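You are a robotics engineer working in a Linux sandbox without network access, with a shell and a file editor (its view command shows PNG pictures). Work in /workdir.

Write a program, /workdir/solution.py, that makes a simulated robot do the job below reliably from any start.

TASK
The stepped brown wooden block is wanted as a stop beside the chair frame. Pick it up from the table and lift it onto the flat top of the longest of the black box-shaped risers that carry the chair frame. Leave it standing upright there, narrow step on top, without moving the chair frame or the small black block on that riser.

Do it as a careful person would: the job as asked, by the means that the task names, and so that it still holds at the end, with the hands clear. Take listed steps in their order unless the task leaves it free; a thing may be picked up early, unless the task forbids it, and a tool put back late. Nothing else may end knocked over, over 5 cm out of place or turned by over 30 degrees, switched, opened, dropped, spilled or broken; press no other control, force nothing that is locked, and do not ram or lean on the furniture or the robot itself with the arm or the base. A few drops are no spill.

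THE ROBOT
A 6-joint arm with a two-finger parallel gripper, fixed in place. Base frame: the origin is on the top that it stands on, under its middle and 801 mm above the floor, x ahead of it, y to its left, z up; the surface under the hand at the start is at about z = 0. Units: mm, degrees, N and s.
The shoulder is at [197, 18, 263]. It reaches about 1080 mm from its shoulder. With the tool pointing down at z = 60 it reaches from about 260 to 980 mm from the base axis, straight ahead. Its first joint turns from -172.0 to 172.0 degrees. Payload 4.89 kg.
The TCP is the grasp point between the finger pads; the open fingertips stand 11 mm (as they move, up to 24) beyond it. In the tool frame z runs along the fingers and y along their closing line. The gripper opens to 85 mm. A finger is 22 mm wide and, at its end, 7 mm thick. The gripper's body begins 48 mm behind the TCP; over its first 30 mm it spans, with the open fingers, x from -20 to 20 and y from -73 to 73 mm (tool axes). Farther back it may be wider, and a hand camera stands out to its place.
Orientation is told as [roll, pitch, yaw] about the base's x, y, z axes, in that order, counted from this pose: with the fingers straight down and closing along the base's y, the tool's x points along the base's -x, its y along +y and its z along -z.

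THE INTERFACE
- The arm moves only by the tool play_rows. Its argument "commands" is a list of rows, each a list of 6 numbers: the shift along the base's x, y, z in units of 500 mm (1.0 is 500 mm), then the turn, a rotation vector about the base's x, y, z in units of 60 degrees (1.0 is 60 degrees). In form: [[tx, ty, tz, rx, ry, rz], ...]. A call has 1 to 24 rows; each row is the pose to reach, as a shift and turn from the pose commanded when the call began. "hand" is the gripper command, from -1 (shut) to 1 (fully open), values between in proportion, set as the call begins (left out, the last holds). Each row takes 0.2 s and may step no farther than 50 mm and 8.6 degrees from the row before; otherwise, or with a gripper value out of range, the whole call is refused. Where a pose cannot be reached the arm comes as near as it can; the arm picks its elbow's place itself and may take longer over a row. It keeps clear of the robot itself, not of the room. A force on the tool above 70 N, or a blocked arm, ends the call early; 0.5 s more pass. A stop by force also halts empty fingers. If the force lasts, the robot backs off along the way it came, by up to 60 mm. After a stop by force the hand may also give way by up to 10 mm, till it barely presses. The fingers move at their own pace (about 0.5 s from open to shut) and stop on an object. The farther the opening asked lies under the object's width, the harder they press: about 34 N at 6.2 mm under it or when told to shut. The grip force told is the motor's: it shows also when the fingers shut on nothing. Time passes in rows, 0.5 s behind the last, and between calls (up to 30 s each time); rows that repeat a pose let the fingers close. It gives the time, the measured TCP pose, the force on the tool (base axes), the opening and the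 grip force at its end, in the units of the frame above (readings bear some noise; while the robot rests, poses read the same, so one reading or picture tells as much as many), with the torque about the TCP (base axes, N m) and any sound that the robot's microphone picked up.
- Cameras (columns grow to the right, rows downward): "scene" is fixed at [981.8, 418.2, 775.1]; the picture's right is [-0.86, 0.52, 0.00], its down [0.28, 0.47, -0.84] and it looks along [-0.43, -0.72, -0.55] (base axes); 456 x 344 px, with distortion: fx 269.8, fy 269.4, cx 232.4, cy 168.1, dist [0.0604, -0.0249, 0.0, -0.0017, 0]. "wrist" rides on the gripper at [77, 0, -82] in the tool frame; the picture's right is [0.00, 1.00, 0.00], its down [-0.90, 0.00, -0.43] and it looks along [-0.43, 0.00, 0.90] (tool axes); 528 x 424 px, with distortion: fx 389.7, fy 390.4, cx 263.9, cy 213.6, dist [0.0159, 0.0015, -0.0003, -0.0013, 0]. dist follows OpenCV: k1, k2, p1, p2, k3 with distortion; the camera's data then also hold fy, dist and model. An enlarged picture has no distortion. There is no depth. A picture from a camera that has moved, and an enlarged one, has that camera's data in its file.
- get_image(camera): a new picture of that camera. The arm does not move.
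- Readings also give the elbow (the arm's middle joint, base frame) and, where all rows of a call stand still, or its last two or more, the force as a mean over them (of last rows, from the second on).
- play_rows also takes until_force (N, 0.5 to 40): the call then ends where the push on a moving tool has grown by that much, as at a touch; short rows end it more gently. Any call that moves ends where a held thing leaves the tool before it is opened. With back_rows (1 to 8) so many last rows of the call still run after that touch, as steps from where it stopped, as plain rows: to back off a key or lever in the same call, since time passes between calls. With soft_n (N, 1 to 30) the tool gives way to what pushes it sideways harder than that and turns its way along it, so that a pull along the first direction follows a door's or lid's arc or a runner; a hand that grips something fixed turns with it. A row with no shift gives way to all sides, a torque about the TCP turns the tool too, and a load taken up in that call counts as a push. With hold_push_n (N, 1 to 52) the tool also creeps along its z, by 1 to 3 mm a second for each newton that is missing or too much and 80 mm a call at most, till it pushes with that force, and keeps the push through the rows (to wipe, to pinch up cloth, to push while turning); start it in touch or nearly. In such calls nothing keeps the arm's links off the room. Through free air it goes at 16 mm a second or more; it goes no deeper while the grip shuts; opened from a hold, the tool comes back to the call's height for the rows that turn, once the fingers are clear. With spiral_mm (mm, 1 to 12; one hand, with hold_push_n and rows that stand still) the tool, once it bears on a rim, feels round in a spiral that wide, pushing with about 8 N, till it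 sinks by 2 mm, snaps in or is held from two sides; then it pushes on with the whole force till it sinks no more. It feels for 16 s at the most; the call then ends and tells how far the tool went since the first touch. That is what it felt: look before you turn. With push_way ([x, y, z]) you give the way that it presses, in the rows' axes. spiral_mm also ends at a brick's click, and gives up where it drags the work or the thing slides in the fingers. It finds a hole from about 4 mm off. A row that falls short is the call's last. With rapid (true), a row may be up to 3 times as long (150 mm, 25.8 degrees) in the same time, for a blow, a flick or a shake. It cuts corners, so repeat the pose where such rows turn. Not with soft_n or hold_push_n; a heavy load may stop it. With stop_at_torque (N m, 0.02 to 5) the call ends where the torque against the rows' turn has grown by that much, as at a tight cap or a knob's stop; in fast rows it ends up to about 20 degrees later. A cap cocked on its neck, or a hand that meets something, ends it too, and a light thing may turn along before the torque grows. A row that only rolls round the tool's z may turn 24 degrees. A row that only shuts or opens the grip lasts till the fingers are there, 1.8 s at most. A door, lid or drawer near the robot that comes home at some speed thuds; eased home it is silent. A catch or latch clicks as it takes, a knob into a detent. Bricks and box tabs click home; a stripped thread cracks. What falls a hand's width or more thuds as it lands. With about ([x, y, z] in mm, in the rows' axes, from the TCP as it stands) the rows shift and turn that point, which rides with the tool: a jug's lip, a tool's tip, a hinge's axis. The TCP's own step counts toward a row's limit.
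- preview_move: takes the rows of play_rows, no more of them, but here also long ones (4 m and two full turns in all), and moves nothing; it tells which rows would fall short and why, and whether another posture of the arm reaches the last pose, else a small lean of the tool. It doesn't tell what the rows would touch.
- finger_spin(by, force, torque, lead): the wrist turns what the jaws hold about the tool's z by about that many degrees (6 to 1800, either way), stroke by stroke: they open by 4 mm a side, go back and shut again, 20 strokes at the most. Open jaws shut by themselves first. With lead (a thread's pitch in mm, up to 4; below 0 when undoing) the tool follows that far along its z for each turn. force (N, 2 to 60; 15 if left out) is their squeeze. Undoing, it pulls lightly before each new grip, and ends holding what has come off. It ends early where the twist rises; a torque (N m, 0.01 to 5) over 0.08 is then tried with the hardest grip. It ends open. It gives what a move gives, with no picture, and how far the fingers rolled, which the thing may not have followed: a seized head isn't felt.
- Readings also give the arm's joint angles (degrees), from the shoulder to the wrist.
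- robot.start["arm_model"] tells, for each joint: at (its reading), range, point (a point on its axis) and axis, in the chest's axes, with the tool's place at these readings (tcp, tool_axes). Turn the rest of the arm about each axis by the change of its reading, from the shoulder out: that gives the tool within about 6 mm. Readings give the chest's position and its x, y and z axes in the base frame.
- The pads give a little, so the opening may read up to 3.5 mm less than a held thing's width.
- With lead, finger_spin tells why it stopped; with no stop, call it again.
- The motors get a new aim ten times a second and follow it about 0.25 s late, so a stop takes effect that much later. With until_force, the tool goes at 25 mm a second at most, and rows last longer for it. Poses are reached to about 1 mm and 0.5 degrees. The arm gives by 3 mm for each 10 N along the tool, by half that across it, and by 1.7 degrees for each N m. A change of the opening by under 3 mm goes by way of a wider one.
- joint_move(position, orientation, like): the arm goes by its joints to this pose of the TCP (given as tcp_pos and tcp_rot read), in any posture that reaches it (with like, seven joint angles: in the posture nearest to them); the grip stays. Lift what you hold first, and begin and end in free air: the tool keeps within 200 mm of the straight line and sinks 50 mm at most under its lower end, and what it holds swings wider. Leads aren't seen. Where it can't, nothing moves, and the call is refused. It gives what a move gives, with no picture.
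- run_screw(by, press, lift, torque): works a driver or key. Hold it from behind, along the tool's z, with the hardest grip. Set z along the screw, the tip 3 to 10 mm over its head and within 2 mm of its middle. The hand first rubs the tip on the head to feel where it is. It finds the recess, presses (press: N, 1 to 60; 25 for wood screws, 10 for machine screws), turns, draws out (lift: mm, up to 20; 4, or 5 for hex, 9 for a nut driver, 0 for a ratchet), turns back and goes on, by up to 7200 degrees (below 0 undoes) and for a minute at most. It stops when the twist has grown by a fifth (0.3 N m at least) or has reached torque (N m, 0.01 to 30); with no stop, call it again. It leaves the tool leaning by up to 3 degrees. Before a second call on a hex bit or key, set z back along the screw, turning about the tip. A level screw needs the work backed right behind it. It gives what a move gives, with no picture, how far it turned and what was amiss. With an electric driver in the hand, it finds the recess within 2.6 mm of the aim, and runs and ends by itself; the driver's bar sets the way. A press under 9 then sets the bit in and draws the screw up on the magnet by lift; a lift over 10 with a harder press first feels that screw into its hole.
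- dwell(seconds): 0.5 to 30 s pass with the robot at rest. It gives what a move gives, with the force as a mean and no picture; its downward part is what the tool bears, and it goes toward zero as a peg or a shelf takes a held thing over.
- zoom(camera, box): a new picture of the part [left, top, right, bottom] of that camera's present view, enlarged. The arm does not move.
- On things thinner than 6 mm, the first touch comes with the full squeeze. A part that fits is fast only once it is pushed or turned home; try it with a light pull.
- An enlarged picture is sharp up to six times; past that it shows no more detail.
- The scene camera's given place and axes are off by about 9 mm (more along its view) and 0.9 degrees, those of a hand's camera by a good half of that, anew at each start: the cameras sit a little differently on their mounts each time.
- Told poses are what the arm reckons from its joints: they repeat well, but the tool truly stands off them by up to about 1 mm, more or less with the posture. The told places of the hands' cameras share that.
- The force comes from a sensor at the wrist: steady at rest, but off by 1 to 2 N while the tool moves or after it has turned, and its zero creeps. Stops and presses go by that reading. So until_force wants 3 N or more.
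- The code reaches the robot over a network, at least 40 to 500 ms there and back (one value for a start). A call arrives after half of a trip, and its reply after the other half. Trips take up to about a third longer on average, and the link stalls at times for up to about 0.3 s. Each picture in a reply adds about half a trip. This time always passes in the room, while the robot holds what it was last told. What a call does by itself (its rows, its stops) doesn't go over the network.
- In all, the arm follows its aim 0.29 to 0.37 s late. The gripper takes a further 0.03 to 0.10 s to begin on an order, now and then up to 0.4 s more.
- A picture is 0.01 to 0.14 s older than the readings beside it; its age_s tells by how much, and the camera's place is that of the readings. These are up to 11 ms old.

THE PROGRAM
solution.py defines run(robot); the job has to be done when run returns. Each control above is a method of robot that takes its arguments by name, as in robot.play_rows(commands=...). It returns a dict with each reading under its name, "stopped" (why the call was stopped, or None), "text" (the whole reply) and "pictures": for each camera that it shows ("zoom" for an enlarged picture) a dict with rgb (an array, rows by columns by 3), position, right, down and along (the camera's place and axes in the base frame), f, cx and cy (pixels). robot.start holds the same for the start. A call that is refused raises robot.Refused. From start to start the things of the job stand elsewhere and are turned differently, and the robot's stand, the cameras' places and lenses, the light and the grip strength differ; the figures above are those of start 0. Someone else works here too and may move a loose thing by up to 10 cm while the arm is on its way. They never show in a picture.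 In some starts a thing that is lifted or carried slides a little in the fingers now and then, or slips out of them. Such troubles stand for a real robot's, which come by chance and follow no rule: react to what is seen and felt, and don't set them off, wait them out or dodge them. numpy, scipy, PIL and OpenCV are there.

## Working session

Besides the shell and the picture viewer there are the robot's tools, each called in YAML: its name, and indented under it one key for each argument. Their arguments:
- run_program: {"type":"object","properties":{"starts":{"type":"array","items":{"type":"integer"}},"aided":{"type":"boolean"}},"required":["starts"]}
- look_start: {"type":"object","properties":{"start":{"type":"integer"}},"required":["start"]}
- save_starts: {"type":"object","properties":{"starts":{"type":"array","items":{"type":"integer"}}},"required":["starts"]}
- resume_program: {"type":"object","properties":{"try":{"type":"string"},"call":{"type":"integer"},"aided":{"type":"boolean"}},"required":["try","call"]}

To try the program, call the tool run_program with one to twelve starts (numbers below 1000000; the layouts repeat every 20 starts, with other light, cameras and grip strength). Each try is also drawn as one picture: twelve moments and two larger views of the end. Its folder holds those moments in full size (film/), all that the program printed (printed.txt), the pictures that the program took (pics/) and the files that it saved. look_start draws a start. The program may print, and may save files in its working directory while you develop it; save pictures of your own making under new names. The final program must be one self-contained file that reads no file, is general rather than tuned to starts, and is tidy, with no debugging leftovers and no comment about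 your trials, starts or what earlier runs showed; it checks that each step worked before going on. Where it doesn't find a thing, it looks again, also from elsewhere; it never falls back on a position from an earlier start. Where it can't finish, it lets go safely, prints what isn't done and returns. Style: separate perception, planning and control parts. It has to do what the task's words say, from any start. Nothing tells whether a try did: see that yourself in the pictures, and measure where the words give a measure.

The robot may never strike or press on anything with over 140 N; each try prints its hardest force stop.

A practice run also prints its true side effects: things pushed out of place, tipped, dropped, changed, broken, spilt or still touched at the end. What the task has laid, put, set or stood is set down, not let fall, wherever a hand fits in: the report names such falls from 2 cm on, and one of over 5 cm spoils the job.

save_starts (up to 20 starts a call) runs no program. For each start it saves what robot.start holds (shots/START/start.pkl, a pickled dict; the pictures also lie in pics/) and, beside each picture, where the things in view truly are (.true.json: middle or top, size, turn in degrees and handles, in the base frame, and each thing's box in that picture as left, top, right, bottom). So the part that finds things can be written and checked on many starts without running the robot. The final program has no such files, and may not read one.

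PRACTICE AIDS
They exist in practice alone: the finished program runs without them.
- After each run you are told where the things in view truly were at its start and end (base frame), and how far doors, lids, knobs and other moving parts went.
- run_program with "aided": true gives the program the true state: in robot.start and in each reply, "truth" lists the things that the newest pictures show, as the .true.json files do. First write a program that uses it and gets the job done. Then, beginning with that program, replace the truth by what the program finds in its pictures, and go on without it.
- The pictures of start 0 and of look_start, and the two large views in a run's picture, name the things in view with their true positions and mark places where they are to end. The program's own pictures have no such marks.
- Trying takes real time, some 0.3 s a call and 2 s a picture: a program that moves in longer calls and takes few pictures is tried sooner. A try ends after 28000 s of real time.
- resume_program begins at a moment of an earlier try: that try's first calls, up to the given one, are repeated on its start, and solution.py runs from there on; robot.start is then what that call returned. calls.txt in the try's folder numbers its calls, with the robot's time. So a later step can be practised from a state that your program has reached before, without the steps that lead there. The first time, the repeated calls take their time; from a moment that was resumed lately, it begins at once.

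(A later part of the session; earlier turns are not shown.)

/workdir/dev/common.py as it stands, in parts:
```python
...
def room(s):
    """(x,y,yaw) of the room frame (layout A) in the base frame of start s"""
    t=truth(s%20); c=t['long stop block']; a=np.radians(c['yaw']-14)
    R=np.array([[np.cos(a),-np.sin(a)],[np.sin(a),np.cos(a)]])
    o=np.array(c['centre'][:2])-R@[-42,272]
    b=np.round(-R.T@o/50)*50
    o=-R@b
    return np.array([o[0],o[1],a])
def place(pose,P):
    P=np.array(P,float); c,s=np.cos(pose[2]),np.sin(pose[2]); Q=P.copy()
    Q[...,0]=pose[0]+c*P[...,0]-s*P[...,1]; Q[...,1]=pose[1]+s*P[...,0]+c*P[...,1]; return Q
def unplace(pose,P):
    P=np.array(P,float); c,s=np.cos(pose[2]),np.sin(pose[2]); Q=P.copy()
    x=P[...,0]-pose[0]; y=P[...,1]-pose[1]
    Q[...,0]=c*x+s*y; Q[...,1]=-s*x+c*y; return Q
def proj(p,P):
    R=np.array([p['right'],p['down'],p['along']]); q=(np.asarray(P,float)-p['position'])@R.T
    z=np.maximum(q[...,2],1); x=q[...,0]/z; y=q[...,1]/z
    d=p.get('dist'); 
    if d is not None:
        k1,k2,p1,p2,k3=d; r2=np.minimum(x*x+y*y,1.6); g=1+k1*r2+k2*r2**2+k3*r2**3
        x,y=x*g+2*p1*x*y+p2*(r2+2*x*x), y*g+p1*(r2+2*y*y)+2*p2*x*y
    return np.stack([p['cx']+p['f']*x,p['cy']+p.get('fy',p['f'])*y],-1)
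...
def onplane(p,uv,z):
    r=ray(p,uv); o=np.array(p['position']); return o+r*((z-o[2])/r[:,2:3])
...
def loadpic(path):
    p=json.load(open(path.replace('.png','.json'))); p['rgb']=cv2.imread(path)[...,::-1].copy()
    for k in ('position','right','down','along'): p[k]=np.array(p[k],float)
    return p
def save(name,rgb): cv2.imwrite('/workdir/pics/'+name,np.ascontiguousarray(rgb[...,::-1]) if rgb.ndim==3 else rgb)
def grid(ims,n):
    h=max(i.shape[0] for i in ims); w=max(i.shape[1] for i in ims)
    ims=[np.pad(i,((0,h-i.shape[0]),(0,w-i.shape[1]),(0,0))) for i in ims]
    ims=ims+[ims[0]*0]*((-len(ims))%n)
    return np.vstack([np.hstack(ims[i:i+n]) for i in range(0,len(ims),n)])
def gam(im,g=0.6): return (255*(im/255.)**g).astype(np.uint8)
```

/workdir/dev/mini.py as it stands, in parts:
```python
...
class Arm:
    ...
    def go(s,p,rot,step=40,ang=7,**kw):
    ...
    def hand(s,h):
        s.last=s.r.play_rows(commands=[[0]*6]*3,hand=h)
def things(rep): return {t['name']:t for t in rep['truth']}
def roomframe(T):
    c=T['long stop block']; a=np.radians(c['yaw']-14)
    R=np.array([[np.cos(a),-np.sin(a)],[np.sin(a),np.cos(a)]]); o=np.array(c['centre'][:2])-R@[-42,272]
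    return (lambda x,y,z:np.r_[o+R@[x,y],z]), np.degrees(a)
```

run_program:
  starts: [0,2,3,10,15,16,17,18]
  aided: true

```text
start 0: the program ran to its end; ended at 1 s after 1 calls; force stops 0; side effects: none; picture: runs/003_start0/film.png
truly, at the start (base frame, mm): stepped wooden block middle [606.0, 124.0, 37.0], turned 159.0 degrees; long riser top top [382.0, -523.0, 159.0], turned 135.0 degrees; chair frame middle [409.0, -646.0, 366.0], turned 146.0 degrees; long stop block middle [403.0, -505.0, 178.0], turned 149.0 degrees; long riser block middle [321.0, -550.0, 80.0], turned 135.0 degrees
truly, at the end (base frame, mm): stepped wooden block middle [606.0, 124.0, 37.0], turned 159.0 degrees; long riser top top [382.0, -523.0, 159.0], turned 135.0 degrees; chair frame middle [409.0, -646.0, 366.0], turned 146.0 degrees; long stop block middle [403.0, -505.0, 178.0], turned 149.0 degrees; long riser block middle [321.0, -550.0, 80.0], turned 135.0 degrees
dict_keys(['stopped', 'text', 'clock', 'tcp_pos', 'tcp_rot', 'wrist_force', 'torque', 'finger_gap', 'grasp_force', 'joint angles', 'elbow', 'chest position', 'chest axes', 'truth', 'pictures', 'arm_model'])
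[{'name': 'stepped wooden block', 'centre': [606.0, 124.0, 37.0], 'size': [100.0, 36.0, 74.0], 'yaw': 159.0, 'tilt': 0, 'foot_top_z': [0.0, 74.0]}, {'name': 'long riser top', 'top': [382.0, -523.0, 159.0], 'size': [280.0, 110.0], 'yaw': 135.0}, {'name': 'chair frame', 'centre': [409.0, -646.0, 366.0], 'size': [511.0, 943.0, 412.0], 'yaw': 146.0, 'tilt': 0, 'foot_top_z': [160.0, 572.0]}, {'name': 'long stop block', 'centre': [403.0, -505.0, 178.0], 'size': [54.0, 36.0, 36.0], 'yaw': 149.0, 'tilt': 0, 'foot_top_z': [160.0, 196.0]}, {'name': 'long riser block', 'centre': [321.0, -550.0, 80.0], 'size': [376.0, 270.0, 160.0], 'yaw': 135.0, 'tilt': 0, 'foot_top_z': [0.0, 160.0]}]
1.66 times; it has an f, cx and cy of its own {'position': array([981.8, 418.2, 775.1]), 'right': array([-0.8567,  0.5159,  0.    ]), 'down': array([ 0.2831,  0.47  , -0.836 ]), 'along': array([-0.4313, -0.7162, -0.5487]), 'f': 448.1, 'cx': 276.1, 'cy': 231.0, 'age_s': 0.099, 'rgb': (347, 456, 3)}

start 2: the program ran to its end; ended at 0 s after 1 calls; force stops 0; side effects: none; picture: runs/003_start2/film.png
truly, at the start (base frame, mm): stepped wooden block middle [406.0, -178.0, 37.0], turned 149.0 degrees; long riser top top [-40.0, 300.0, 159.0], turned 0.0 degrees; chair frame middle [-146.0, 367.0, 366.0], turned 11.0 degrees; long stop block middle [-42.0, 272.0, 178.0], turned 14.0 degrees; long spacer block middle [500.0, -150.0, 25.0], turned 0.0 degrees
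truly, at the end (base frame, mm): stepped wooden block middle [406.0, -178.0, 37.0], turned 149.0 degrees; long riser top top [-40.0, 300.0, 159.0], turned 0.0 degrees; chair frame middle [-146.0, 367.0, 366.0], turned 11.0 degrees; long stop block middle [-42.0, 272.0, 178.0], turned 14.0 degrees; long spacer block middle [500.0, -150.0, 25.0], turned 0.0 degrees
dict_keys(['stopped', 'text', 'clock', 'tcp_pos', 'tcp_rot', 'wrist_force', 'torque', 'finger_gap', 'grasp_force', 'joint angles', 'elbow', 'chest position', 'chest axes', 'truth', 'pictures', 'arm_model'])
[{'name': 'stepped wooden block', 'centre': [406.0, -178.0, 37.0], 'size': [100.0, 36.0, 74.0], 'yaw': 149.0, 'tilt': 0, 'foot_top_z': [0.0, 74.0]}, {'name': 'long riser top', 'top': [-40.0, 300.0, 159.0], 'size': [280.0, 110.0], 'yaw': 0.0}, {'name': 'chair frame', 'centre': [-146.0, 367.0, 366.0], 'size': [511.0, 943.0, 412.0], 'yaw': 11.0, 'tilt': 0, 'foot_top_z': [160.0, 572.0]}, {'name': 'long stop block', 'centre': [-42.0, 272.0, 178.0], 'size': [54.0, 36.0, 36.0], 'yaw': 14.0, 'tilt': 0, 'foot_top_z': [160.0, 196.0]}, {'name': 'long spacer block', 'centre': [500.0, -150.0, 25.0], 'size': [20.0, 40.0, 50.0], 'yaw': 0.0, 'tilt': 0, 'foot_top_z': [0.0, 50.0]}]
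1.36 times; it has an f, cx and cy of its own {'position': array([-570.4, 1238.9,  519.8]), 'right': array([-0.8253, -0.5646,  0.    ]), 'down': array([-0.0734,  0.1073, -0.9915]), 'along': array([ 0.5599, -0.8183, -0.13  ]), 'f': 396.2, 'cx': 220.2, 'cy': 113.5, 'age_s': 0.113, 'rgb': (347, 456, 3)}

start 3: the program ran to its end; ended at 0 s after 1 calls; force stops 0; side effects: none; picture: runs/003_start3/film.png
truly, at the start (base frame, mm): stepped wooden block middle [605.0, 109.0, 37.0], turned 49.0 degrees; chair frame middle [409.0, -646.0, 366.0], turned 146.0 degrees; long stop block middle [403.0, -505.0, 178.0], turned 149.0 degrees
truly, at the end (base frame, mm): stepped wooden block middle [605.0, 109.0, 37.0], turned 49.0 degrees; chair frame middle [409.0, -646.0, 366.0], turned 146.0 degrees; long stop block middle [403.0, -505.0, 178.0], turned 149.0 degrees
dict_keys(['stopped', 'text', 'clock', 'tcp_pos', 'tcp_rot', 'wrist_force', 'torque', 'finger_gap', 'grasp_force', 'joint angles', 'elbow', 'chest position', 'chest axes', 'truth', 'pictures', 'arm_model'])
[{'name': 'stepped wooden block', 'centre': [605.0, 109.0, 37.0], 'size': [100.0, 36.0, 74.0], 'yaw': 49.0, 'tilt': 0, 'foot_top_z': [0.0, 74.0]}, {'name': 'chair frame', 'centre': [409.0, -646.0, 366.0], 'size': [511.0, 943.0, 412.0], 'yaw': 146.0, 'tilt': 0, 'foot_top_z': [160.0, 572.0]}, {'name': 'long stop block', 'centre': [403.0, -505.0, 178.0], 'size': [54.0, 36.0, 36.0], 'yaw': 149.0, 'tilt': 0, 'foot_top_z': [160.0, 196.0]}]
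1.48 times; it has an f, cx and cy of its own {'position': array([1385.1,  -41. ,  689.4]), 'right': array([-0.3217,  0.9468,  0.    ]), 'down': array([ 0.3885,  0.132 , -0.912 ]), 'along': array([-0.8635, -0.2934, -0.4103]), 'f': 403.0, 'cx': 315.2, 'cy': 156.9, 'age_s': 0.038, 'rgb': (347, 456, 3)}

start 10: the program ran to its end; ended at 0 s after 1 calls; force stops 0; side effects: none; picture: runs/003_start10/film.png
truly, at the start (base frame, mm): stepped wooden block middle [331.0, -246.0, 37.0], turned -13.0 degrees; long riser top top [-40.0, 300.0, 159.0], turned 0.0 degrees; chair frame middle [-146.0, 367.0, 366.0], turned 11.0 degrees; long stop block middle [-42.0, 272.0, 178.0], turned 14.0 degrees; seat board middle [240.0, 693.0, 39.0], turned 0.0 degrees; black base slab middle [272.0, 687.0, 17.0], turned 0.0 degrees
truly, at the end (base frame, mm): stepped wooden block middle [331.0, -246.0, 37.0], turned -13.0 degrees; long riser top top [-40.0, 300.0, 159.0], turned 0.0 degrees; chair frame middle [-146.0, 367.0, 366.0], turned 11.0 degrees; long stop block middle [-42.0, 272.0, 178.0], turned 14.0 degrees; seat board middle [240.0, 693.0, 39.0], turned 0.0 degrees; black base slab middle [272.0, 687.0, 17.0], turned 0.0 degrees
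dict_keys(['stopped', 'text', 'clock', 'tcp_pos', 'tcp_rot', 'wrist_force', 'torque', 'finger_gap', 'grasp_force', 'joint angles', 'elbow', 'chest position', 'chest axes', 'truth', 'pictures', 'arm_model'])
[{'name': 'stepped wooden block', 'centre': [331.0, -246.0, 37.0], 'size': [100.0, 36.0, 74.0], 'yaw': -13.0, 'tilt': 0, 'foot_top_z': [0.0, 74.0]}, {'name': 'long riser top', 'top': [-40.0, 300.0, 159.0], 'size': [280.0, 110.0], 'yaw': 0.0}, {'name': 'chair frame', 'centre': [-146.0, 367.0, 366.0], 'size': [511.0, 943.0, 412.0], 'yaw': 11.0, 'tilt': 0, 'foot_top_z': [160.0, 572.0]}, {'name': 'long stop block', 'centre': [-42.0, 272.0, 178.0], 'size': [54.0, 36.0, 36.0], 'yaw': 14.0, 'tilt': 0, 'foot_top_z': [160.0, 196.0]}, {'name': 'seat board', 'centre': [240.0, 693.0, 39.0], 'size': [388.0, 375.0, 9.0], 'yaw': 0.0, 'tilt': 0, 'foot_top_z': [34.0, 43.0]}, {'name': 'black base slab', 'centre': [272.0, 687.0, 17.0], 'size': [400.0, 377.0, 34.0], 'yaw': 0.0, 'tilt': 0, 'foot_top_z': [0.0, 34.0]}]
1.32 times; it has an f, cx and cy of its own {'position': array([731.4, 980.7, 792.7]), 'right': array([-0.6635,  0.7482,  0.    ]), 'down': array([ 0.2814,  0.2495, -0.9266]), 'along': array([-0.6933, -0.6148, -0.376 ]), 'f': 442.9, 'cx': 150.7, 'cy': 118.6, 'age_s': 0.051, 'rgb': (347, 456, 3)}

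start 15: the program ran to its end; ended at 0 s after 1 calls; force stops 0; side effects: none; picture: runs/003_start15/film.png
truly, at the start (base frame, mm): stepped wooden block middle [547.0, 9.0, 37.0], turned -34.0 degrees; long riser top top [417.0, -488.0, 159.0], turned 135.0 degrees; chair frame middle [444.0, -611.0, 366.0], turned 146.0 degrees; long stop block middle [438.0, -470.0, 178.0], turned 149.0 degrees
truly, at the end (base frame, mm): stepped wooden block middle [547.0, 9.0, 37.0], turned -34.0 degrees; long riser top top [417.0, -488.0, 159.0], turned 135.0 degrees; chair frame middle [444.0, -611.0, 366.0], turned 146.0 degrees; long stop block middle [438.0, -470.0, 178.0], turned 149.0 degrees
dict_keys(['stopped', 'text', 'clock', 'tcp_pos', 'tcp_rot', 'wrist_force', 'torque', 'finger_gap', 'grasp_force', 'joint angles', 'elbow', 'chest position', 'chest axes', 'truth', 'pictures', 'arm_model'])
[{'name': 'stepped wooden block', 'centre': [547.0, 9.0, 37.0], 'size': [100.0, 36.0, 74.0], 'yaw': -34.0, 'tilt': 0, 'foot_top_z': [0.0, 74.0]}, {'name': 'long riser top', 'top': [417.0, -488.0, 159.0], 'size': [280.0, 110.0], 'yaw': 135.0}, {'name': 'chair frame', 'centre': [444.0, -611.0, 366.0], 'size': [511.0, 943.0, 412.0], 'yaw': 146.0, 'tilt': 0, 'foot_top_z': [160.0, 572.0]}, {'name': 'long stop block', 'centre': [438.0, -470.0, 178.0], 'size': [54.0, 36.0, 36.0], 'yaw': 149.0, 'tilt': 0, 'foot_top_z': [160.0, 196.0]}]
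1.34 times; it has an f, cx and cy of its own {'position': array([919.6, 832.1, 781.9]), 'right': array([-0.9637,  0.267 ,  0.    ]), 'down': array([ 0.1089,  0.3931, -0.913 ]), 'along': array([-0.2438, -0.8799, -0.4079]), 'f': 613.0, 'cx': 224.2, 'cy': 210.5, 'age_s': 0.047, 'rgb': (347, 456, 3)}

start 16: the program ran to its end; ended at 0 s after 1 calls; force stops 0; side effects: none; picture: runs/003_start16/film.png
truly, at the start (base frame, mm): stepped wooden block middle [368.0, -208.0, 37.0], turned -164.0 degrees; long riser top top [-40.0, 300.0, 159.0], turned 0.0 degrees; chair frame middle [-146.0, 367.0, 366.0], turned 11.0 degrees; long stop block middle [-42.0, 272.0, 178.0], turned 14.0 degrees; long spacer block middle [500.0, -150.0, 25.0], turned 0.0 degrees
truly, at the end (base frame, mm): stepped wooden block middle [368.0, -208.0, 37.0], turned -164.0 degrees; long riser top top [-40.0, 300.0, 159.0], turned 0.0 degrees; chair frame middle [-146.0, 367.0, 366.0], turned 11.0 degrees; long stop block middle [-42.0, 272.0, 178.0], turned 14.0 degrees; long spacer block middle [500.0, -150.0, 25.0], turned 0.0 degrees
dict_keys(['stopped', 'text', 'clock', 'tcp_pos', 'tcp_rot', 'wrist_force', 'torque', 'finger_gap', 'grasp_force', 'joint angles', 'elbow', 'chest position', 'chest axes', 'truth', 'pictures', 'arm_model'])
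[{'name': 'stepped wooden block', 'centre': [368.0, -208.0, 37.0], 'size': [100.0, 36.0, 74.0], 'yaw': -164.0, 'tilt': 0, 'foot_top_z': [0.0, 74.0]}, {'name': 'long riser top', 'top': [-40.0, 300.0, 159.0], 'size': [280.0, 110.0], 'yaw': 0.0}, {'name': 'chair frame', 'centre': [-146.0, 367.0, 366.0], 'size': [511.0, 943.0, 412.0], 'yaw': 11.0, 'tilt': 0, 'foot_top_z': [160.0, 572.0]}, {'name': 'long stop block', 'centre': [-42.0, 272.0, 178.0], 'size': [54.0, 36.0, 36.0], 'yaw': 14.0, 'tilt': 0, 'foot_top_z': [160.0, 196.0]}, {'name': 'long spacer block', 'centre': [500.0, -150.0, 25.0], 'size': [20.0, 40.0, 50.0], 'yaw': 0.0, 'tilt': 0, 'foot_top_z': [0.0, 50.0]}]
1.61 times; it has an f, cx and cy of its own {'position': array([853.8, 954.3, 741.6]), 'right': array([-0.6521,  0.7582,  0.    ]), 'down': array([ 0.2436,  0.2095, -0.947 ]), 'along': array([-0.718 , -0.6175, -0.3213]), 'f': 441.2, 'cx': 113.7, 'cy': 109.1, 'age_s': 0.106, 'rgb': (347, 456, 3)}

start 17: the program ran to its end; ended at 0 s after 1 calls; force stops 0; side effects: none; picture: runs/003_start17/film.png
truly, at the start (base frame, mm): stepped wooden block middle [402.0, -154.0, 37.0], turned 37.0 degrees; long riser top top [-40.0, 300.0, 159.0], turned 0.0 degrees; chair frame middle [-146.0, 367.0, 366.0], turned 11.0 degrees; long stop block middle [-42.0, 272.0, 178.0], turned 14.0 degrees; long spacer block middle [500.0, -150.0, 25.0], turned 0.0 degrees
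truly, at the end (base frame, mm): stepped wooden block middle [402.0, -154.0, 37.0], turned 37.0 degrees; long riser top top [-40.0, 300.0, 159.0], turned 0.0 degrees; chair frame middle [-146.0, 367.0, 366.0], turned 11.0 degrees; long stop block middle [-42.0, 272.0, 178.0], turned 14.0 degrees; long spacer block middle [500.0, -150.0, 25.0], turned 0.0 degrees
dict_keys(['stopped', 'text', 'clock', 'tcp_pos', 'tcp_rot', 'wrist_force', 'torque', 'finger_gap', 'grasp_force', 'joint angles', 'elbow', 'chest position', 'chest axes', 'truth', 'pictures', 'arm_model'])
[{'name': 'stepped wooden block', 'centre': [402.0, -154.0, 37.0], 'size': [100.0, 36.0, 74.0], 'yaw': 37.0, 'tilt': 0, 'foot_top_z': [0.0, 74.0]}, {'name': 'long riser top', 'top': [-40.0, 300.0, 159.0], 'size': [280.0, 110.0], 'yaw': 0.0}, {'name': 'chair frame', 'centre': [-146.0, 367.0, 366.0], 'size': [511.0, 943.0, 412.0], 'yaw': 11.0, 'tilt': 0, 'foot_top_z': [160.0, 572.0]}, {'name': 'long stop block', 'centre': [-42.0, 272.0, 178.0], 'size': [54.0, 36.0, 36.0], 'yaw': 14.0, 'tilt': 0, 'foot_top_z': [160.0, 196.0]}, {'name': 'long spacer block', 'centre': [500.0, -150.0, 25.0], 'size': [20.0, 40.0, 50.0], 'yaw': 0.0, 'tilt': 0, 'foot_top_z': [0.0, 50.0]}]
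1.90 times; it has an f, cx and cy of its own {'position': array([1149.8,  235.3,  652. ]), 'right': array([0.0282, 0.9996, 0.    ]), 'down': array([ 0.3653, -0.0103, -0.9308]), 'along': array([-0.9305,  0.0263, -0.3654]), 'f': 512.4, 'cx': 177.6, 'cy': 204.4, 'age_s': 0.053, 'rgb': (347, 456, 3)}

start 18: the program ran to its end; ended at 0 s after 1 calls; force stops 0; side effects: none; picture: runs/003_start18/film.png
truly, at the start (base frame, mm): stepped wooden block middle [563.0, 51.0, 37.0], turned -177.0 degrees; long riser top top [382.0, -523.0, 159.0], turned 135.0 degrees; chair frame middle [409.0, -646.0, 366.0], turned 146.0 degrees; long stop block middle [403.0, -505.0, 178.0], turned 149.0 degrees; long riser block middle [321.0, -550.0, 80.0], turned 135.0 degrees
truly, at the end (base frame, mm): stepped wooden block middle [563.0, 51.0, 37.0], turned -177.0 degrees; long riser top top [382.0, -523.0, 159.0], turned 135.0 degrees; chair frame middle [409.0, -646.0, 366.0], turned 146.0 degrees; long stop block middle [403.0, -505.0, 178.0], turned 149.0 degrees; long riser block middle [321.0, -550.0, 80.0], turned 135.0 degrees
dict_keys(['stopped', 'text', 'clock', 'tcp_pos', 'tcp_rot', 'wrist_force', 'torque', 'finger_gap', 'grasp_force', 'joint angles', 'elbow', 'chest position', 'chest axes', 'truth', 'pictures', 'arm_model'])
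[{'name': 'stepped wooden block', 'centre': [563.0, 51.0, 37.0], 'size': [100.0, 36.0, 74.0], 'yaw': -177.0, 'tilt': 0, 'foot_top_z': [0.0, 74.0]}, {'name': 'long riser top', 'top': [382.0, -523.0, 159.0], 'size': [280.0, 110.0], 'yaw': 135.0}, {'name': 'chair frame', 'centre': [409.0, -646.0, 366.0], 'size': [511.0, 943.0, 412.0], 'yaw': 146.0, 'tilt': 0, 'foot_top_z': [160.0, 572.0]}, {'name': 'long stop block', 'centre': [403.0, -505.0, 178.0], 'size': [54.0, 36.0, 36.0], 'yaw': 149.0, 'tilt': 0, 'foot_top_z': [160.0, 196.0]}, {'name': 'long riser block', 'centre': [321.0, -550.0, 80.0], 'size': [376.0, 270.0, 160.0], 'yaw': 135.0, 'tilt': 0, 'foot_top_z': [0.0, 160.0]}]
1.69 times; it has an f, cx and cy of its own {'position': array([1341.1,  588.8,  611.8]), 'right': array([-0.7506,  0.6608,  0.    ]), 'down': array([ 0.1888,  0.2144, -0.9583]), 'along': array([-0.6333, -0.7193, -0.2857]), 'f': 634.2, 'cx': 281.9, 'cy': 186.8, 'age_s': 0.109, 'rgb': (347, 456, 3)}
```

```bash
cd /workdir/dev; ls ../runs/003_start0 ../runs/003_start0/pics; python3 -c "
from common import *
import glob
ims=[]
for s in [15,3,10,16,17,2]:
    p=loadpic(glob.glob(f'../runs/003_start{s}/pics/*zoom.png')[0])
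    im=cv2.resize(gam(p['rgb'],0.55),None,fx=1.4,fy=1.4,interpolation=cv2.INTER_CUBIC)
    ims.append(im)
save('o.png',grid(ims,3))
"
```

```text
../runs/003_start0:
calls.txt
film
film.png
pics
printed.txt
solution.py

../runs/003_start0/pics:
000_scene.json
000_scene.png
000_wrist.json
000_wrist.png
001_zoom.json
001_zoom.png
```

View /workdir/pics/o.png

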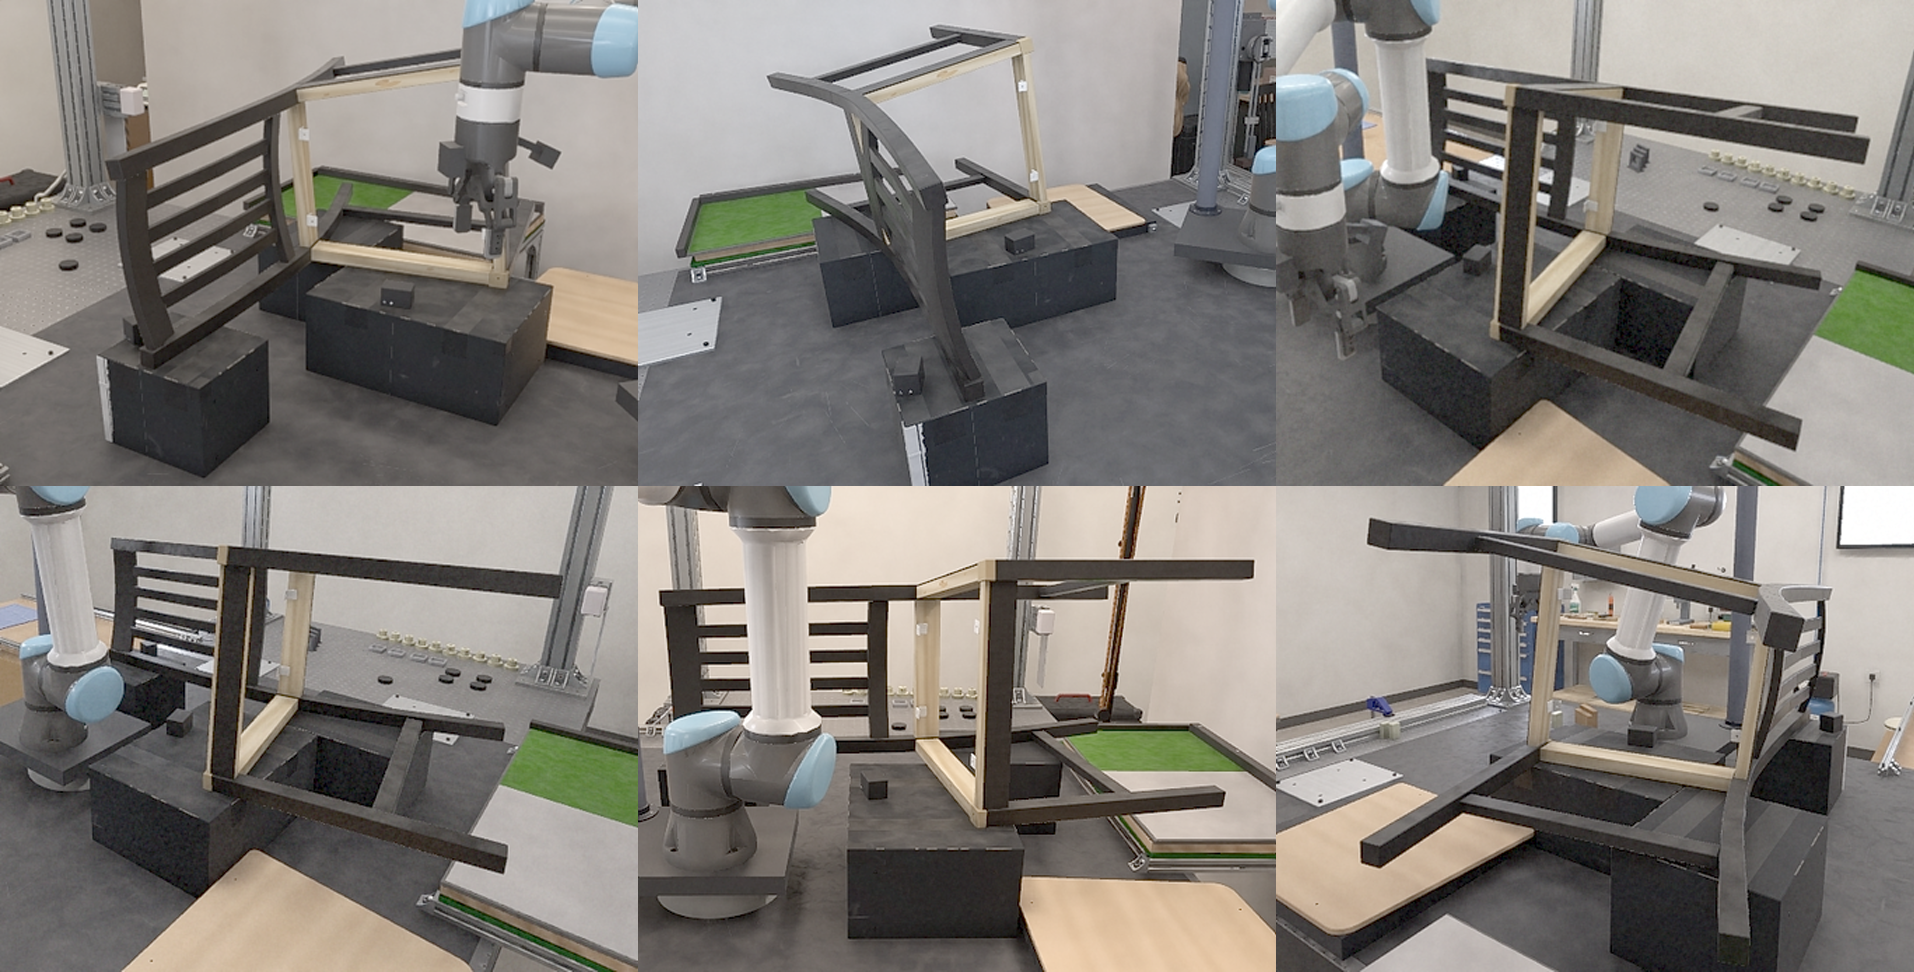

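```bash
cd /workdir/dev; cat > tri.py <<'EOF'
from common import *
import glob
from scipy.optimize import least_squares
from scipy.spatial.transform import Rotation as Rot
off={15:(0,0),3:(638,0),10:(1276,0),16:(0,486),17:(638,486),2:(1276,486)}
pic={s:loadpic(glob.glob(f'../runs/003_start{s}/pics/*zoom.png')[0]) for s in off}
obs={
'seat_ft':{3:(1026,45),10:(1511,95),16:(224,555),17:(988,570)},
'seat_fb':{15:(498,280),3:(1044,207),10:(1497,329),16:(208,781),17:(980,817)},
'seat_rt':{15:(297,97),3:(862,98),17:(925,590),2:(1765,590)},
'seat_rb':{15:(312,252),10:(1595,238),16:(288,700),17:(928,742),2:(1742,785)},
'fleg_t':{3:(934,31),10:(1865,150),16:(560,586),17:(1253,568),2:(1377,533)},
'fleg_b':{3:(958,164),10:(1797,434),16:(505,858),17:(1222,797),2:(1372,852)},
'rleg_t':{15:(338,62),3:(772,78),10:(1856,125),17:(1107,593),2:(1783,632)},
'rleg_b':{15:(346,187),3:(810,196),10:(1818,278),16:(502,731),17:(1096,724),2:(1734,948)},
'back_t':{15:(116,168),3:(930,195),10:(1428,65),16:(112,544),17:(661,597),2:(1828,592)},
'back_b':{15:(150,358),3:(972,390)},
'R_a':{15:(500,346),3:(1117,236),10:(1378,310),16:(90,773),17:(848,850)},
'R_b':{15:(306,293),17:(851,765)},
'R_c':{15:(552,287),17:(1023,848),16:(208,826),10:(1492,374)},
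'R_a0':{15:(498,424),3:(1116,298),10:(1382,379),16:(93,838),17:(848,938)},
'R_c0':{17:(1020,937),16:(206,896),10:(1490,447)},
'stop':{15:(398,295),3:(1019,243),10:(1476,261),16:(180,722),17:(874,785),2:(1641,736)},
'S1':{15:(205,391),3:(1048,381)},'S2':{15:(269,340),3:(1004,319)},'S3':{15:(104,358),3:(897,418)},
}
names=list(obs); S=list(off)
known={'R_a':(172,227,160),'R_b':(-204,227,160),'R_c':(172,497,160),'R_a0':(172,227,0),'R_c0':(172,497,0),'stop':(-42,272,178)}
def cam(s,e):
    p=dict(pic[s]); R=Rot.from_rotvec(np.radians(e[3:])); p['position']=p['position']+e[:3]
    for k in('right','down','along'): p[k]=R.apply(p[k])
    return p
px=lambda s,uv:(np.array(uv)-off[s]+.5)/1.4-.5
rooms={s:room(s) for s in S}
def res(x):
    P=x[:3*len(names)].reshape(-1,3); E=x[3*len(names):].reshape(-1,6); r=[(E/[6,6,6,.6,.6,.6]).ravel()]
    C={s:cam(s,e) for s,e in zip(S,E)}
    for n,p in zip(names,P):
        for s,uv in obs[n].items(): r.append((proj(C[s],place(rooms[s],p))-px(s,uv))/1.5)
        if n in known: r.append(p-known[n])
    return np.concatenate(r)
x0=np.r_[np.tile([-100,300,300],len(names)),np.zeros(36)]
o=least_squares(res,x0,loss='soft_l1'); P=o.x[:3*len(names)].reshape(-1,3); E=o.x[3*len(names):].reshape(-1,6)
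ch=np.array([-146,367,np.radians(11)])
for n,p in zip(names,P): print(n,p.round(),'chair frame',unplace(ch,p).round())
print(E.round(1)); C={s:cam(s,e) for s,e in zip(S,E)}
pickle.dump(C,open('cams.pkl','wb'))
for s,pts,z in [(2,[(1612,860),(1775,903),(1824,818)],160),(3,[(818,248),(880,343)],160),(10,[(1620,280),(1746,278)],160),(15,[(403,228)],160),(15,[(260,308)],0),(17,[(783,877),(798,822),(640,877)],85)]:
    print(s,unplace(rooms[s],onplane(C[s],[px(s,u) for u in pts],z)).round())
EOF
python3 tri.py
```

```text
seat_ft [ 55. 430. 557.] chair frame [209.  24. 557.]
seat_fb [ 89. 437. 172.] chair frame [244.  24. 172.]
seat_rt [-301.  368.  485.] chair frame [-152.   30.  485.]
seat_rb [-286.  387.  172.] chair frame [-134.   47.  172.]
fleg_t [-33. 871. 557.] chair frame [207. 473. 557.]
fleg_b [  1. 876. 175.] chair frame [241. 472. 175.]
rleg_t [-447.  785.  470.] chair frame [-216.  468.  470.]
rleg_b [-420.  786.  177.] chair frame [-189.  463.  177.]
back_t [-291. -136.  465.] chair frame [-238. -466.  465.]
back_b [-265. -127.  172.] chair frame [-211. -463.  172.]
R_a [172. 227. 159.] chair frame [ 285. -198.  159.]
R_b [-204.  227.  160.] chair frame [ -83. -126.  160.]
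R_c [172. 497. 160.] chair frame [337.  67. 160.]
R_a0 [172. 227.   0.] chair frame [ 285. -198.    0.]
R_c0 [172. 497.   1.] chair frame [337.  67.   1.]
stop [-42. 272. 178.] chair frame [  84. -113.  178.]
S1 [-155. -136.  152.] chair frame [-105. -492.  152.]
S2 [-159.   40.  157.] chair frame [ -75. -318.  157.]
S3 [-365. -119.  151.] chair frame [-308. -435.  151.]
[[  6.5  -0.4   4.2  -0.2   0.1   1. ]
 [ -1.4  -1.6   2.8  -0.6   0.7  -0.5]
 [  3.2   8.2   2.   -0.2   0.5   0.2]
 [  2.5   6.2   2.5  -0.1  -0.2  -1.3]
 [-11.8   4.9  -0.5   1.1   0.5  -0.5]
 [ -2.6   5.4   1.7   0.3   0.6   0.8]]
2 [[-230.  695.  160.]
 [-423.  667.  160.]
 [-419.  415.  160.]]
3 [[-423.  474.  160.]
 [-359.   58.  160.]]
10 [[-193.  502.  160.]
 [-361.  677.  160.]]
15 [[-201.  642.  160.]]
15 [[-435.  420.    0.]]
17 [[ 124.  122.   85.]
 [ -83.  130.   85.]
 [ 124. -103.   85.]]
```

```bash
cd /workdir; cat dev/mini.py > solution.py; cat >> solution.py <<'EOF'
def ori(yaw,pitch=0): return Rot.from_euler('z',yaw,degrees=True)*Rot.from_euler('y',-pitch,degrees=True)
def run(robot):
    A=Arm(robot); T=things(robot.start); W,a=roomframe(T); log=[]
    def shot(tag):
        r=robot.get_image(camera='wrist'); log.append((tag,r,{k:v for k,v in A.last.items() if k!='pictures'}))
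    def tell(tag):
        L=A.last; print(tag,L['clock'],L['tcp_pos'],L['tcp_rot'],L['wrist_force'],L['torque'],L['finger_gap'],L['grasp_force'],L['joint angles'])
    b=T['stepped wooden block']; c=np.array(b['centre']); by=(b['yaw']+90)%180-90
    A.go(W(280,190,480),ori(a+150,10)); print(A.last['text'],list(A.last['pictures'])); shot('r1'); print(log[-1][1].keys(),log[-1][1]['text'])
    A.go(W(130,280,430),ori(a+150)); shot('r2'); tell('r2')
    A.go(W(55,300,400),ori(a+90)); shot('r3'); tell('r3')
    A.go(W(55,300,400),ori(a+180)); shot('r4'); tell('r4')
    A.go(W(280,190,400),ori(a+90))
    d=lambda y:np.array([np.cos(np.radians(y)),np.sin(np.radians(y)),0])
    for y,h,pitch in [(by+60,200,0),(by-60,150,0),(by,200,0),(by,100,0)]:
        back=(h+82-37)*0.476-77
        A.go(np.r_[c[:2],h]-d(y)*back,ori(y,pitch)); shot('b')
    A.go(np.r_[c[:2],105],ori(by)); shot('pre')
    A.go(np.r_[c[:2],42],ori(by),step=20); shot('low'); tell('low')
    A.hand(-1); shot('shut'); tell('shut')
    A.go(np.r_[c[:2],280],ori(by),step=25); shot('up'); tell('up')
    A.last=robot.dwell(seconds=0.5); tell('dwell')
    A.go(W(280,190,280),ori(a+60)); shot('mid')
    A.go(W(55,300,280),ori(a+90)); shot('over'); tell('over')
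    A.go(W(55,300,215),ori(a+90),step=20); tell('near')
    A.go(W(55,300,195),ori(a+90),step=3,until_force=4); print(A.last['text']); shot('down')
    A.hand(0.5); tell('open'); shot('open')
    A.go(W(55,300,330),ori(a+90),step=25); shot('end')
    robot.get_image(camera='scene')
    pickle.dump(log,open('log.pkl','wb'))
EOF
```

```text
(no output)
```

run_program:
  starts: [1,7]
  aided: true

```text
start 1: the program did not end by itself; ended at 18636 s after 14112 calls; force stops 0; side effects: none; picture: runs/004_start1/film.png
truly, at the start (base frame, mm): stepped wooden block middle [367.0, -181.0, 37.0], turned -117.0 degrees; long riser top top [-40.0, 300.0, 159.0], turned 0.0 degrees; chair frame middle [-146.0, 367.0, 366.0], turned 11.0 degrees; long stop block middle [-42.0, 272.0, 178.0], turned 14.0 degrees
truly, at the end (base frame, mm): stepped wooden block middle [367.0, -181.0, 37.0], turned -117.0 degrees; long riser top top [-40.0, 300.0, 159.0], turned 0.0 degrees; chair frame middle [-151.0, 384.0, 366.0], turned 12.0 degrees; long stop block middle [-42.0, 272.0, 178.0], turned 14.0 degrees; long spacer block middle [500.0, -150.0, 25.0], turned 0.0 degrees
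clock: 5.2
tcp_pos: [279.5, 190.2, 480.1]
tcp_rot: [-0.2, -9.9, 150.0]
wrist_force: [2.5, -5.0, 1.7]
torque: [0.8, 0.24, 0.01]
finger_gap: 85.2
grasp_force: 0.0
joint angles: [7.5, -28.7, 0.0, 104.5, 68.0, 83.8, -142.9]
elbow: [-143.8, -20.0, 635.9]
joints allow a turn about the tool's z of: [310.0, -30.0]
chest position: [0.1, -0.0, 262.9]
chest axes: [[1.0, 0.0, 0.0], [0.0, 1.0, 0.0], [0.0, 0.0, 1.0]] []
dict_keys(['stopped', 'text', 'taken', 'truth', 'pictures']) taken
r2 7.2 [193.6, 241.8, 450.6] [0.2, -4.2, 150.0] [2.7, -4.8, 1.6] [0.83, 0.26, 0.03] 85.2 0.0 [28.5, -34.5, 0.0, 112.3, 75.5, 86.5, -121.6]
r3 8.8 [192.9, 242.2, 450.4] [0.1, -4.3, 149.5] [2.4, -5.1, 2.1] [0.86, 0.22, 0.05] 85.2 0.1 [28.6, -34.5, 0.0, 112.3, 75.5, 86.4, -121.0]
r4 10.4 [193.0, 242.2, 450.4] [0.1, -4.3, 149.5] [2.4, -5.3, 2.0] [0.89, 0.22, 0.04] 85.2 0.0 [28.6, -34.5, 0.0, 112.3, 75.5, 86.4, -121.0]
low 31.2 [367.6, -181.4, 41.9] [-0.1, 0.2, 62.6] [1.2, -2.1, 1.3] [0.34, 0.14, 0.07] 85.2 0.1 [-52.5, 19.1, 0.0, 147.4, 166.6, 90.1, -115.1]
shut 33.5 [366.9, -181.0, 42.0] [0.1, 0.1, 62.6] [1.2, -2.4, 0.9] [0.39, 0.13, 0.04] 36.0 29.2 [-52.5, 18.9, 0.0, 147.4, 166.3, 90.2, -115.1]
up 37.1 [367.1, -180.6, 280.7] [-0.2, 0.1, 63.1] [1.5, -3.1, 0.6] [0.51, 0.17, 0.04] 24.4 3.8 [-52.5, -18.6, 0.0, 130.1, 111.7, 90.0, -115.6]
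dwell 39.1 [367.2, -180.6, 280.3] [-0.2, 0.1, 63.1] [0.9, -3.1, 0.6] [0.49, 0.09, 0.04] 0.0 24.4 [-52.5, -18.6, 0.0, 130.1, 111.8, 90.0, -115.6]
STOPPED stopped in row 1: the held thing left the tool; the commanded pose is now the measured one
over 43.0 [232.1, 26.4, 279.5] [-0.2, 0.3, 74.6] [1.3, -2.9, 1.6] [0.49, 0.14, 0.06] 0.0 24.4 [-41.1, -62.3, 0.0, 143.4, 81.4, 90.2, -115.7]
near 44.5 [232.3, 26.2, 279.7] [-0.1, 0.2, 74.5] [1.5, -3.5, 1.2] [0.59, 0.17, 0.05] 0.0 24.8 [-41.2, -62.1, 0.0, 143.3, 81.4, 90.2, -115.7]

start 7: the program ran to its end; ended at 40 s after 38 calls; force stops 0; side effects: none; picture: runs/004_start7/film.png
truly, at the start (base frame, mm): stepped wooden block middle [557.0, -30.0, 37.0], turned 63.0 degrees; long riser top top [382.0, -523.0, 159.0], turned 135.0 degrees; chair frame middle [409.0, -646.0, 366.0], turned 146.0 degrees; long stop block middle [403.0, -505.0, 178.0], turned 149.0 degrees; long spacer block middle [318.0, 177.0, 25.0], turned 135.0 degrees
truly, at the end (base frame, mm): stepped wooden block middle [557.0, -30.0, 37.0], turned 63.0 degrees; long riser top top [382.0, -523.0, 159.0], turned 135.0 degrees; chair frame middle [409.0, -646.0, 366.0], turned 146.0 degrees; long stop block middle [403.0, -505.0, 178.0], turned 149.0 degrees; long riser block middle [321.0, -550.0, 80.0], turned 135.0 degrees
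clock: 2.9
tcp_pos: [233.0, -219.5, 480.6]
tcp_rot: [0.1, -10.2, -75.0]
wrist_force: [-0.9, -0.8, -1.6]
torque: [0.06, -0.13, 0.03]
finger_gap: 85.0
grasp_force: 0.1
joint angles: [-81.7, -40.2, 0.0, 113.3, 83.3, 88.7, -6.6]
elbow: [27.0, 271.9, 588.0]
joints allow a turn about the tool's z of: [180.0, -160.0]
chest position: [-0.0, -0.0, 263.0]
chest axes: [[1.0, -0.0001, 0.0], [0.0001, 1.0, 0.0], [0.0, 0.0, 1.0]] []
dict_keys(['stopped', 'text', 'taken', 'truth', 'pictures']) taken
r2 5.5 [275.9, -388.7, 430.1] [0.1, 0.1, -74.9] [-1.3, -0.6, -1.9] [0.09, -0.18, -0.01] 85.0 0.1 [-78.5, -9.1, 0.0, 100.6, 91.4, 89.9, -3.6]
r3 8.3 [314.5, -455.4, 400.0] [-0.3, 0.1, -135.2] [-2.0, -0.9, -2.6] [0.13, -0.3, 0.01] 85.0 0.1 [-75.7, 2.2, 0.0, 94.5, 96.3, 90.1, 59.5]
r4 12.6 [314.8, -457.9, 399.7] [-0.2, 0.1, -45.1] [-0.9, -0.3, -0.8] [0.03, -0.12, 0.04] 85.0 0.0 [-75.6, 2.4, 0.0, 94.4, 96.7, 90.2, -30.5]
low 24.0 [479.1, -110.6, 253.4] [-0.5, 0.1, 151.7] [-1.9, -1.1, -2.6] [0.18, -0.29, 0.02] 85.0 0.0 [-33.1, -4.2, 0.0, 123.5, 119.4, 89.5, 175.2]
shut 26.0 [479.1, -110.5, 253.4] [-0.5, 0.2, 151.4] [-1.9, -0.8, -2.3] [0.11, -0.29, -0.01] 0.0 18.6 [-33.1, -4.2, 0.0, 123.5, 119.4, 89.5, 175.4]
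up 27.0 [478.2, -111.5, 253.3] [-1.0, 0.2, 151.4] [-1.9, -1.1, -2.2] [0.17, -0.26, 0.01] 0.0 18.5 [-33.6, -4.4, 0.0, 123.6, 119.4, 89.0, 175.0]
dwell 28.2 [478.2, -111.5, 253.3] [-1.0, 0.2, 151.4] [-1.9, -0.8, -2.3] [0.14, -0.28, 0.03] 0.0 18.2 [-33.6, -4.4, 0.0, 123.6, 119.4, 89.0, 175.0]
over 32.5 [314.4, -457.3, 279.6] [-0.3, -0.1, -135.0] [-2.1, -1.5, -2.9] [0.17, -0.31, 0.0] 0.0 18.5 [-75.6, 6.8, 0.0, 107.7, 114.3, 90.2, 59.4]
near 34.2 [314.3, -455.8, 215.1] [0.3, 0.0, -135.1] [-1.9, -0.5, -2.5] [0.07, -0.3, 0.02] 0.0 18.8 [-75.8, 11.0, 0.0, 113.7, 125.0, 89.9, 59.3]
clock: 36.2
tcp_pos: [314.6, -456.0, 195.4]
tcp_rot: [0.3, -0.1, -135.1]
wrist_force: [0.4, 0.1, 0.1]
torque: [-0.01, 0.06, 0.0]
finger_gap: 0.0
grasp_force: 19.4
joint angles: [-75.8, 12.8, 0.0, 115.1, 128.1, 89.9, 59.3]
elbow: [90.1, -89.0, 678.0]
joints allow a turn about the tool's z of: [110.0, -230.0]
chest position: [-0.0, -0.0, 263.0]
chest axes: [[1.0, 0.0, 0.0], [0.0, 1.0, 0.0], [0.0, 0.0, 1.0]]
open 38.0 [314.7, -455.7, 195.3] [-0.2, -0.1, -135.1] [0.1, -0.5, 0.3] [0.06, 0.04, -0.02] 63.6 0.2 [-75.6, 12.9, 0.0, 114.8, 127.6, 90.2, 59.5]
```

```bash
cd /workdir/dev; head -40 ../runs/004_start1/calls.txt | cut -c1-170; ls ../runs/004_start1/pics/*.png | wc -l; ls ../runs/004_start1 ../runs/004_start7; python3 -c "
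from common import *
import glob
fs=sorted(glob.glob('../runs/004_start1/pics/*wrist.png'))[1:]
ims=[cv2.resize(loadpic(f)['rgb'],None,fx=.7,fy=.7,interpolation=cv2.INTER_AREA) for f in fs]
save('o.png',grid(ims,5))
"
```

```text
1 5.2 s play_rows
2 5.5 s get_image
3 7.2 s play_rows
4 7.5 s get_image
5 8.8 s play_rows
6 9.1 s get_image
7 10.4 s play_rows
8 10.7 s get_image
9 13.6 s play_rows
10 17.0 s play_rows
11 17.4 s get_image
12 22.1 s play_rows
13 22.4 s get_image
14 25.3 s play_rows
15 25.6 s get_image
16 27.3 s play_rows
17 27.6 s get_image
18 29.0 s play_rows
19 29.3 s get_image
20 31.2 s play_rows
21 31.5 s get_image
22 33.5 s play_rows
23 33.9 s get_image
24 37.1 s play_rows
25 37.6 s get_image
26 39.1 s dwell
27 40.1 s play_rows
28 40.5 s get_image
29 43.0 s play_rows
30 43.3 s get_image
31 44.5 s play_rows
32 45.9 s play_rows
33 47.2 s play_rows
34 48.5 s play_rows
35 49.8 s play_rows
36 51.1 s play_rows
37 52.4 s play_rows
38 53.7 s play_rows
39 55.1 s play_rows
40 56.4 s play_rows
16
../runs/004_start1:
calls.txt
film
film.png
pics
printed.txt
solution.py

../runs/004_start7:
calls.txt
film
film.png
log.pkl
pics
printed.txt
solution.py
```

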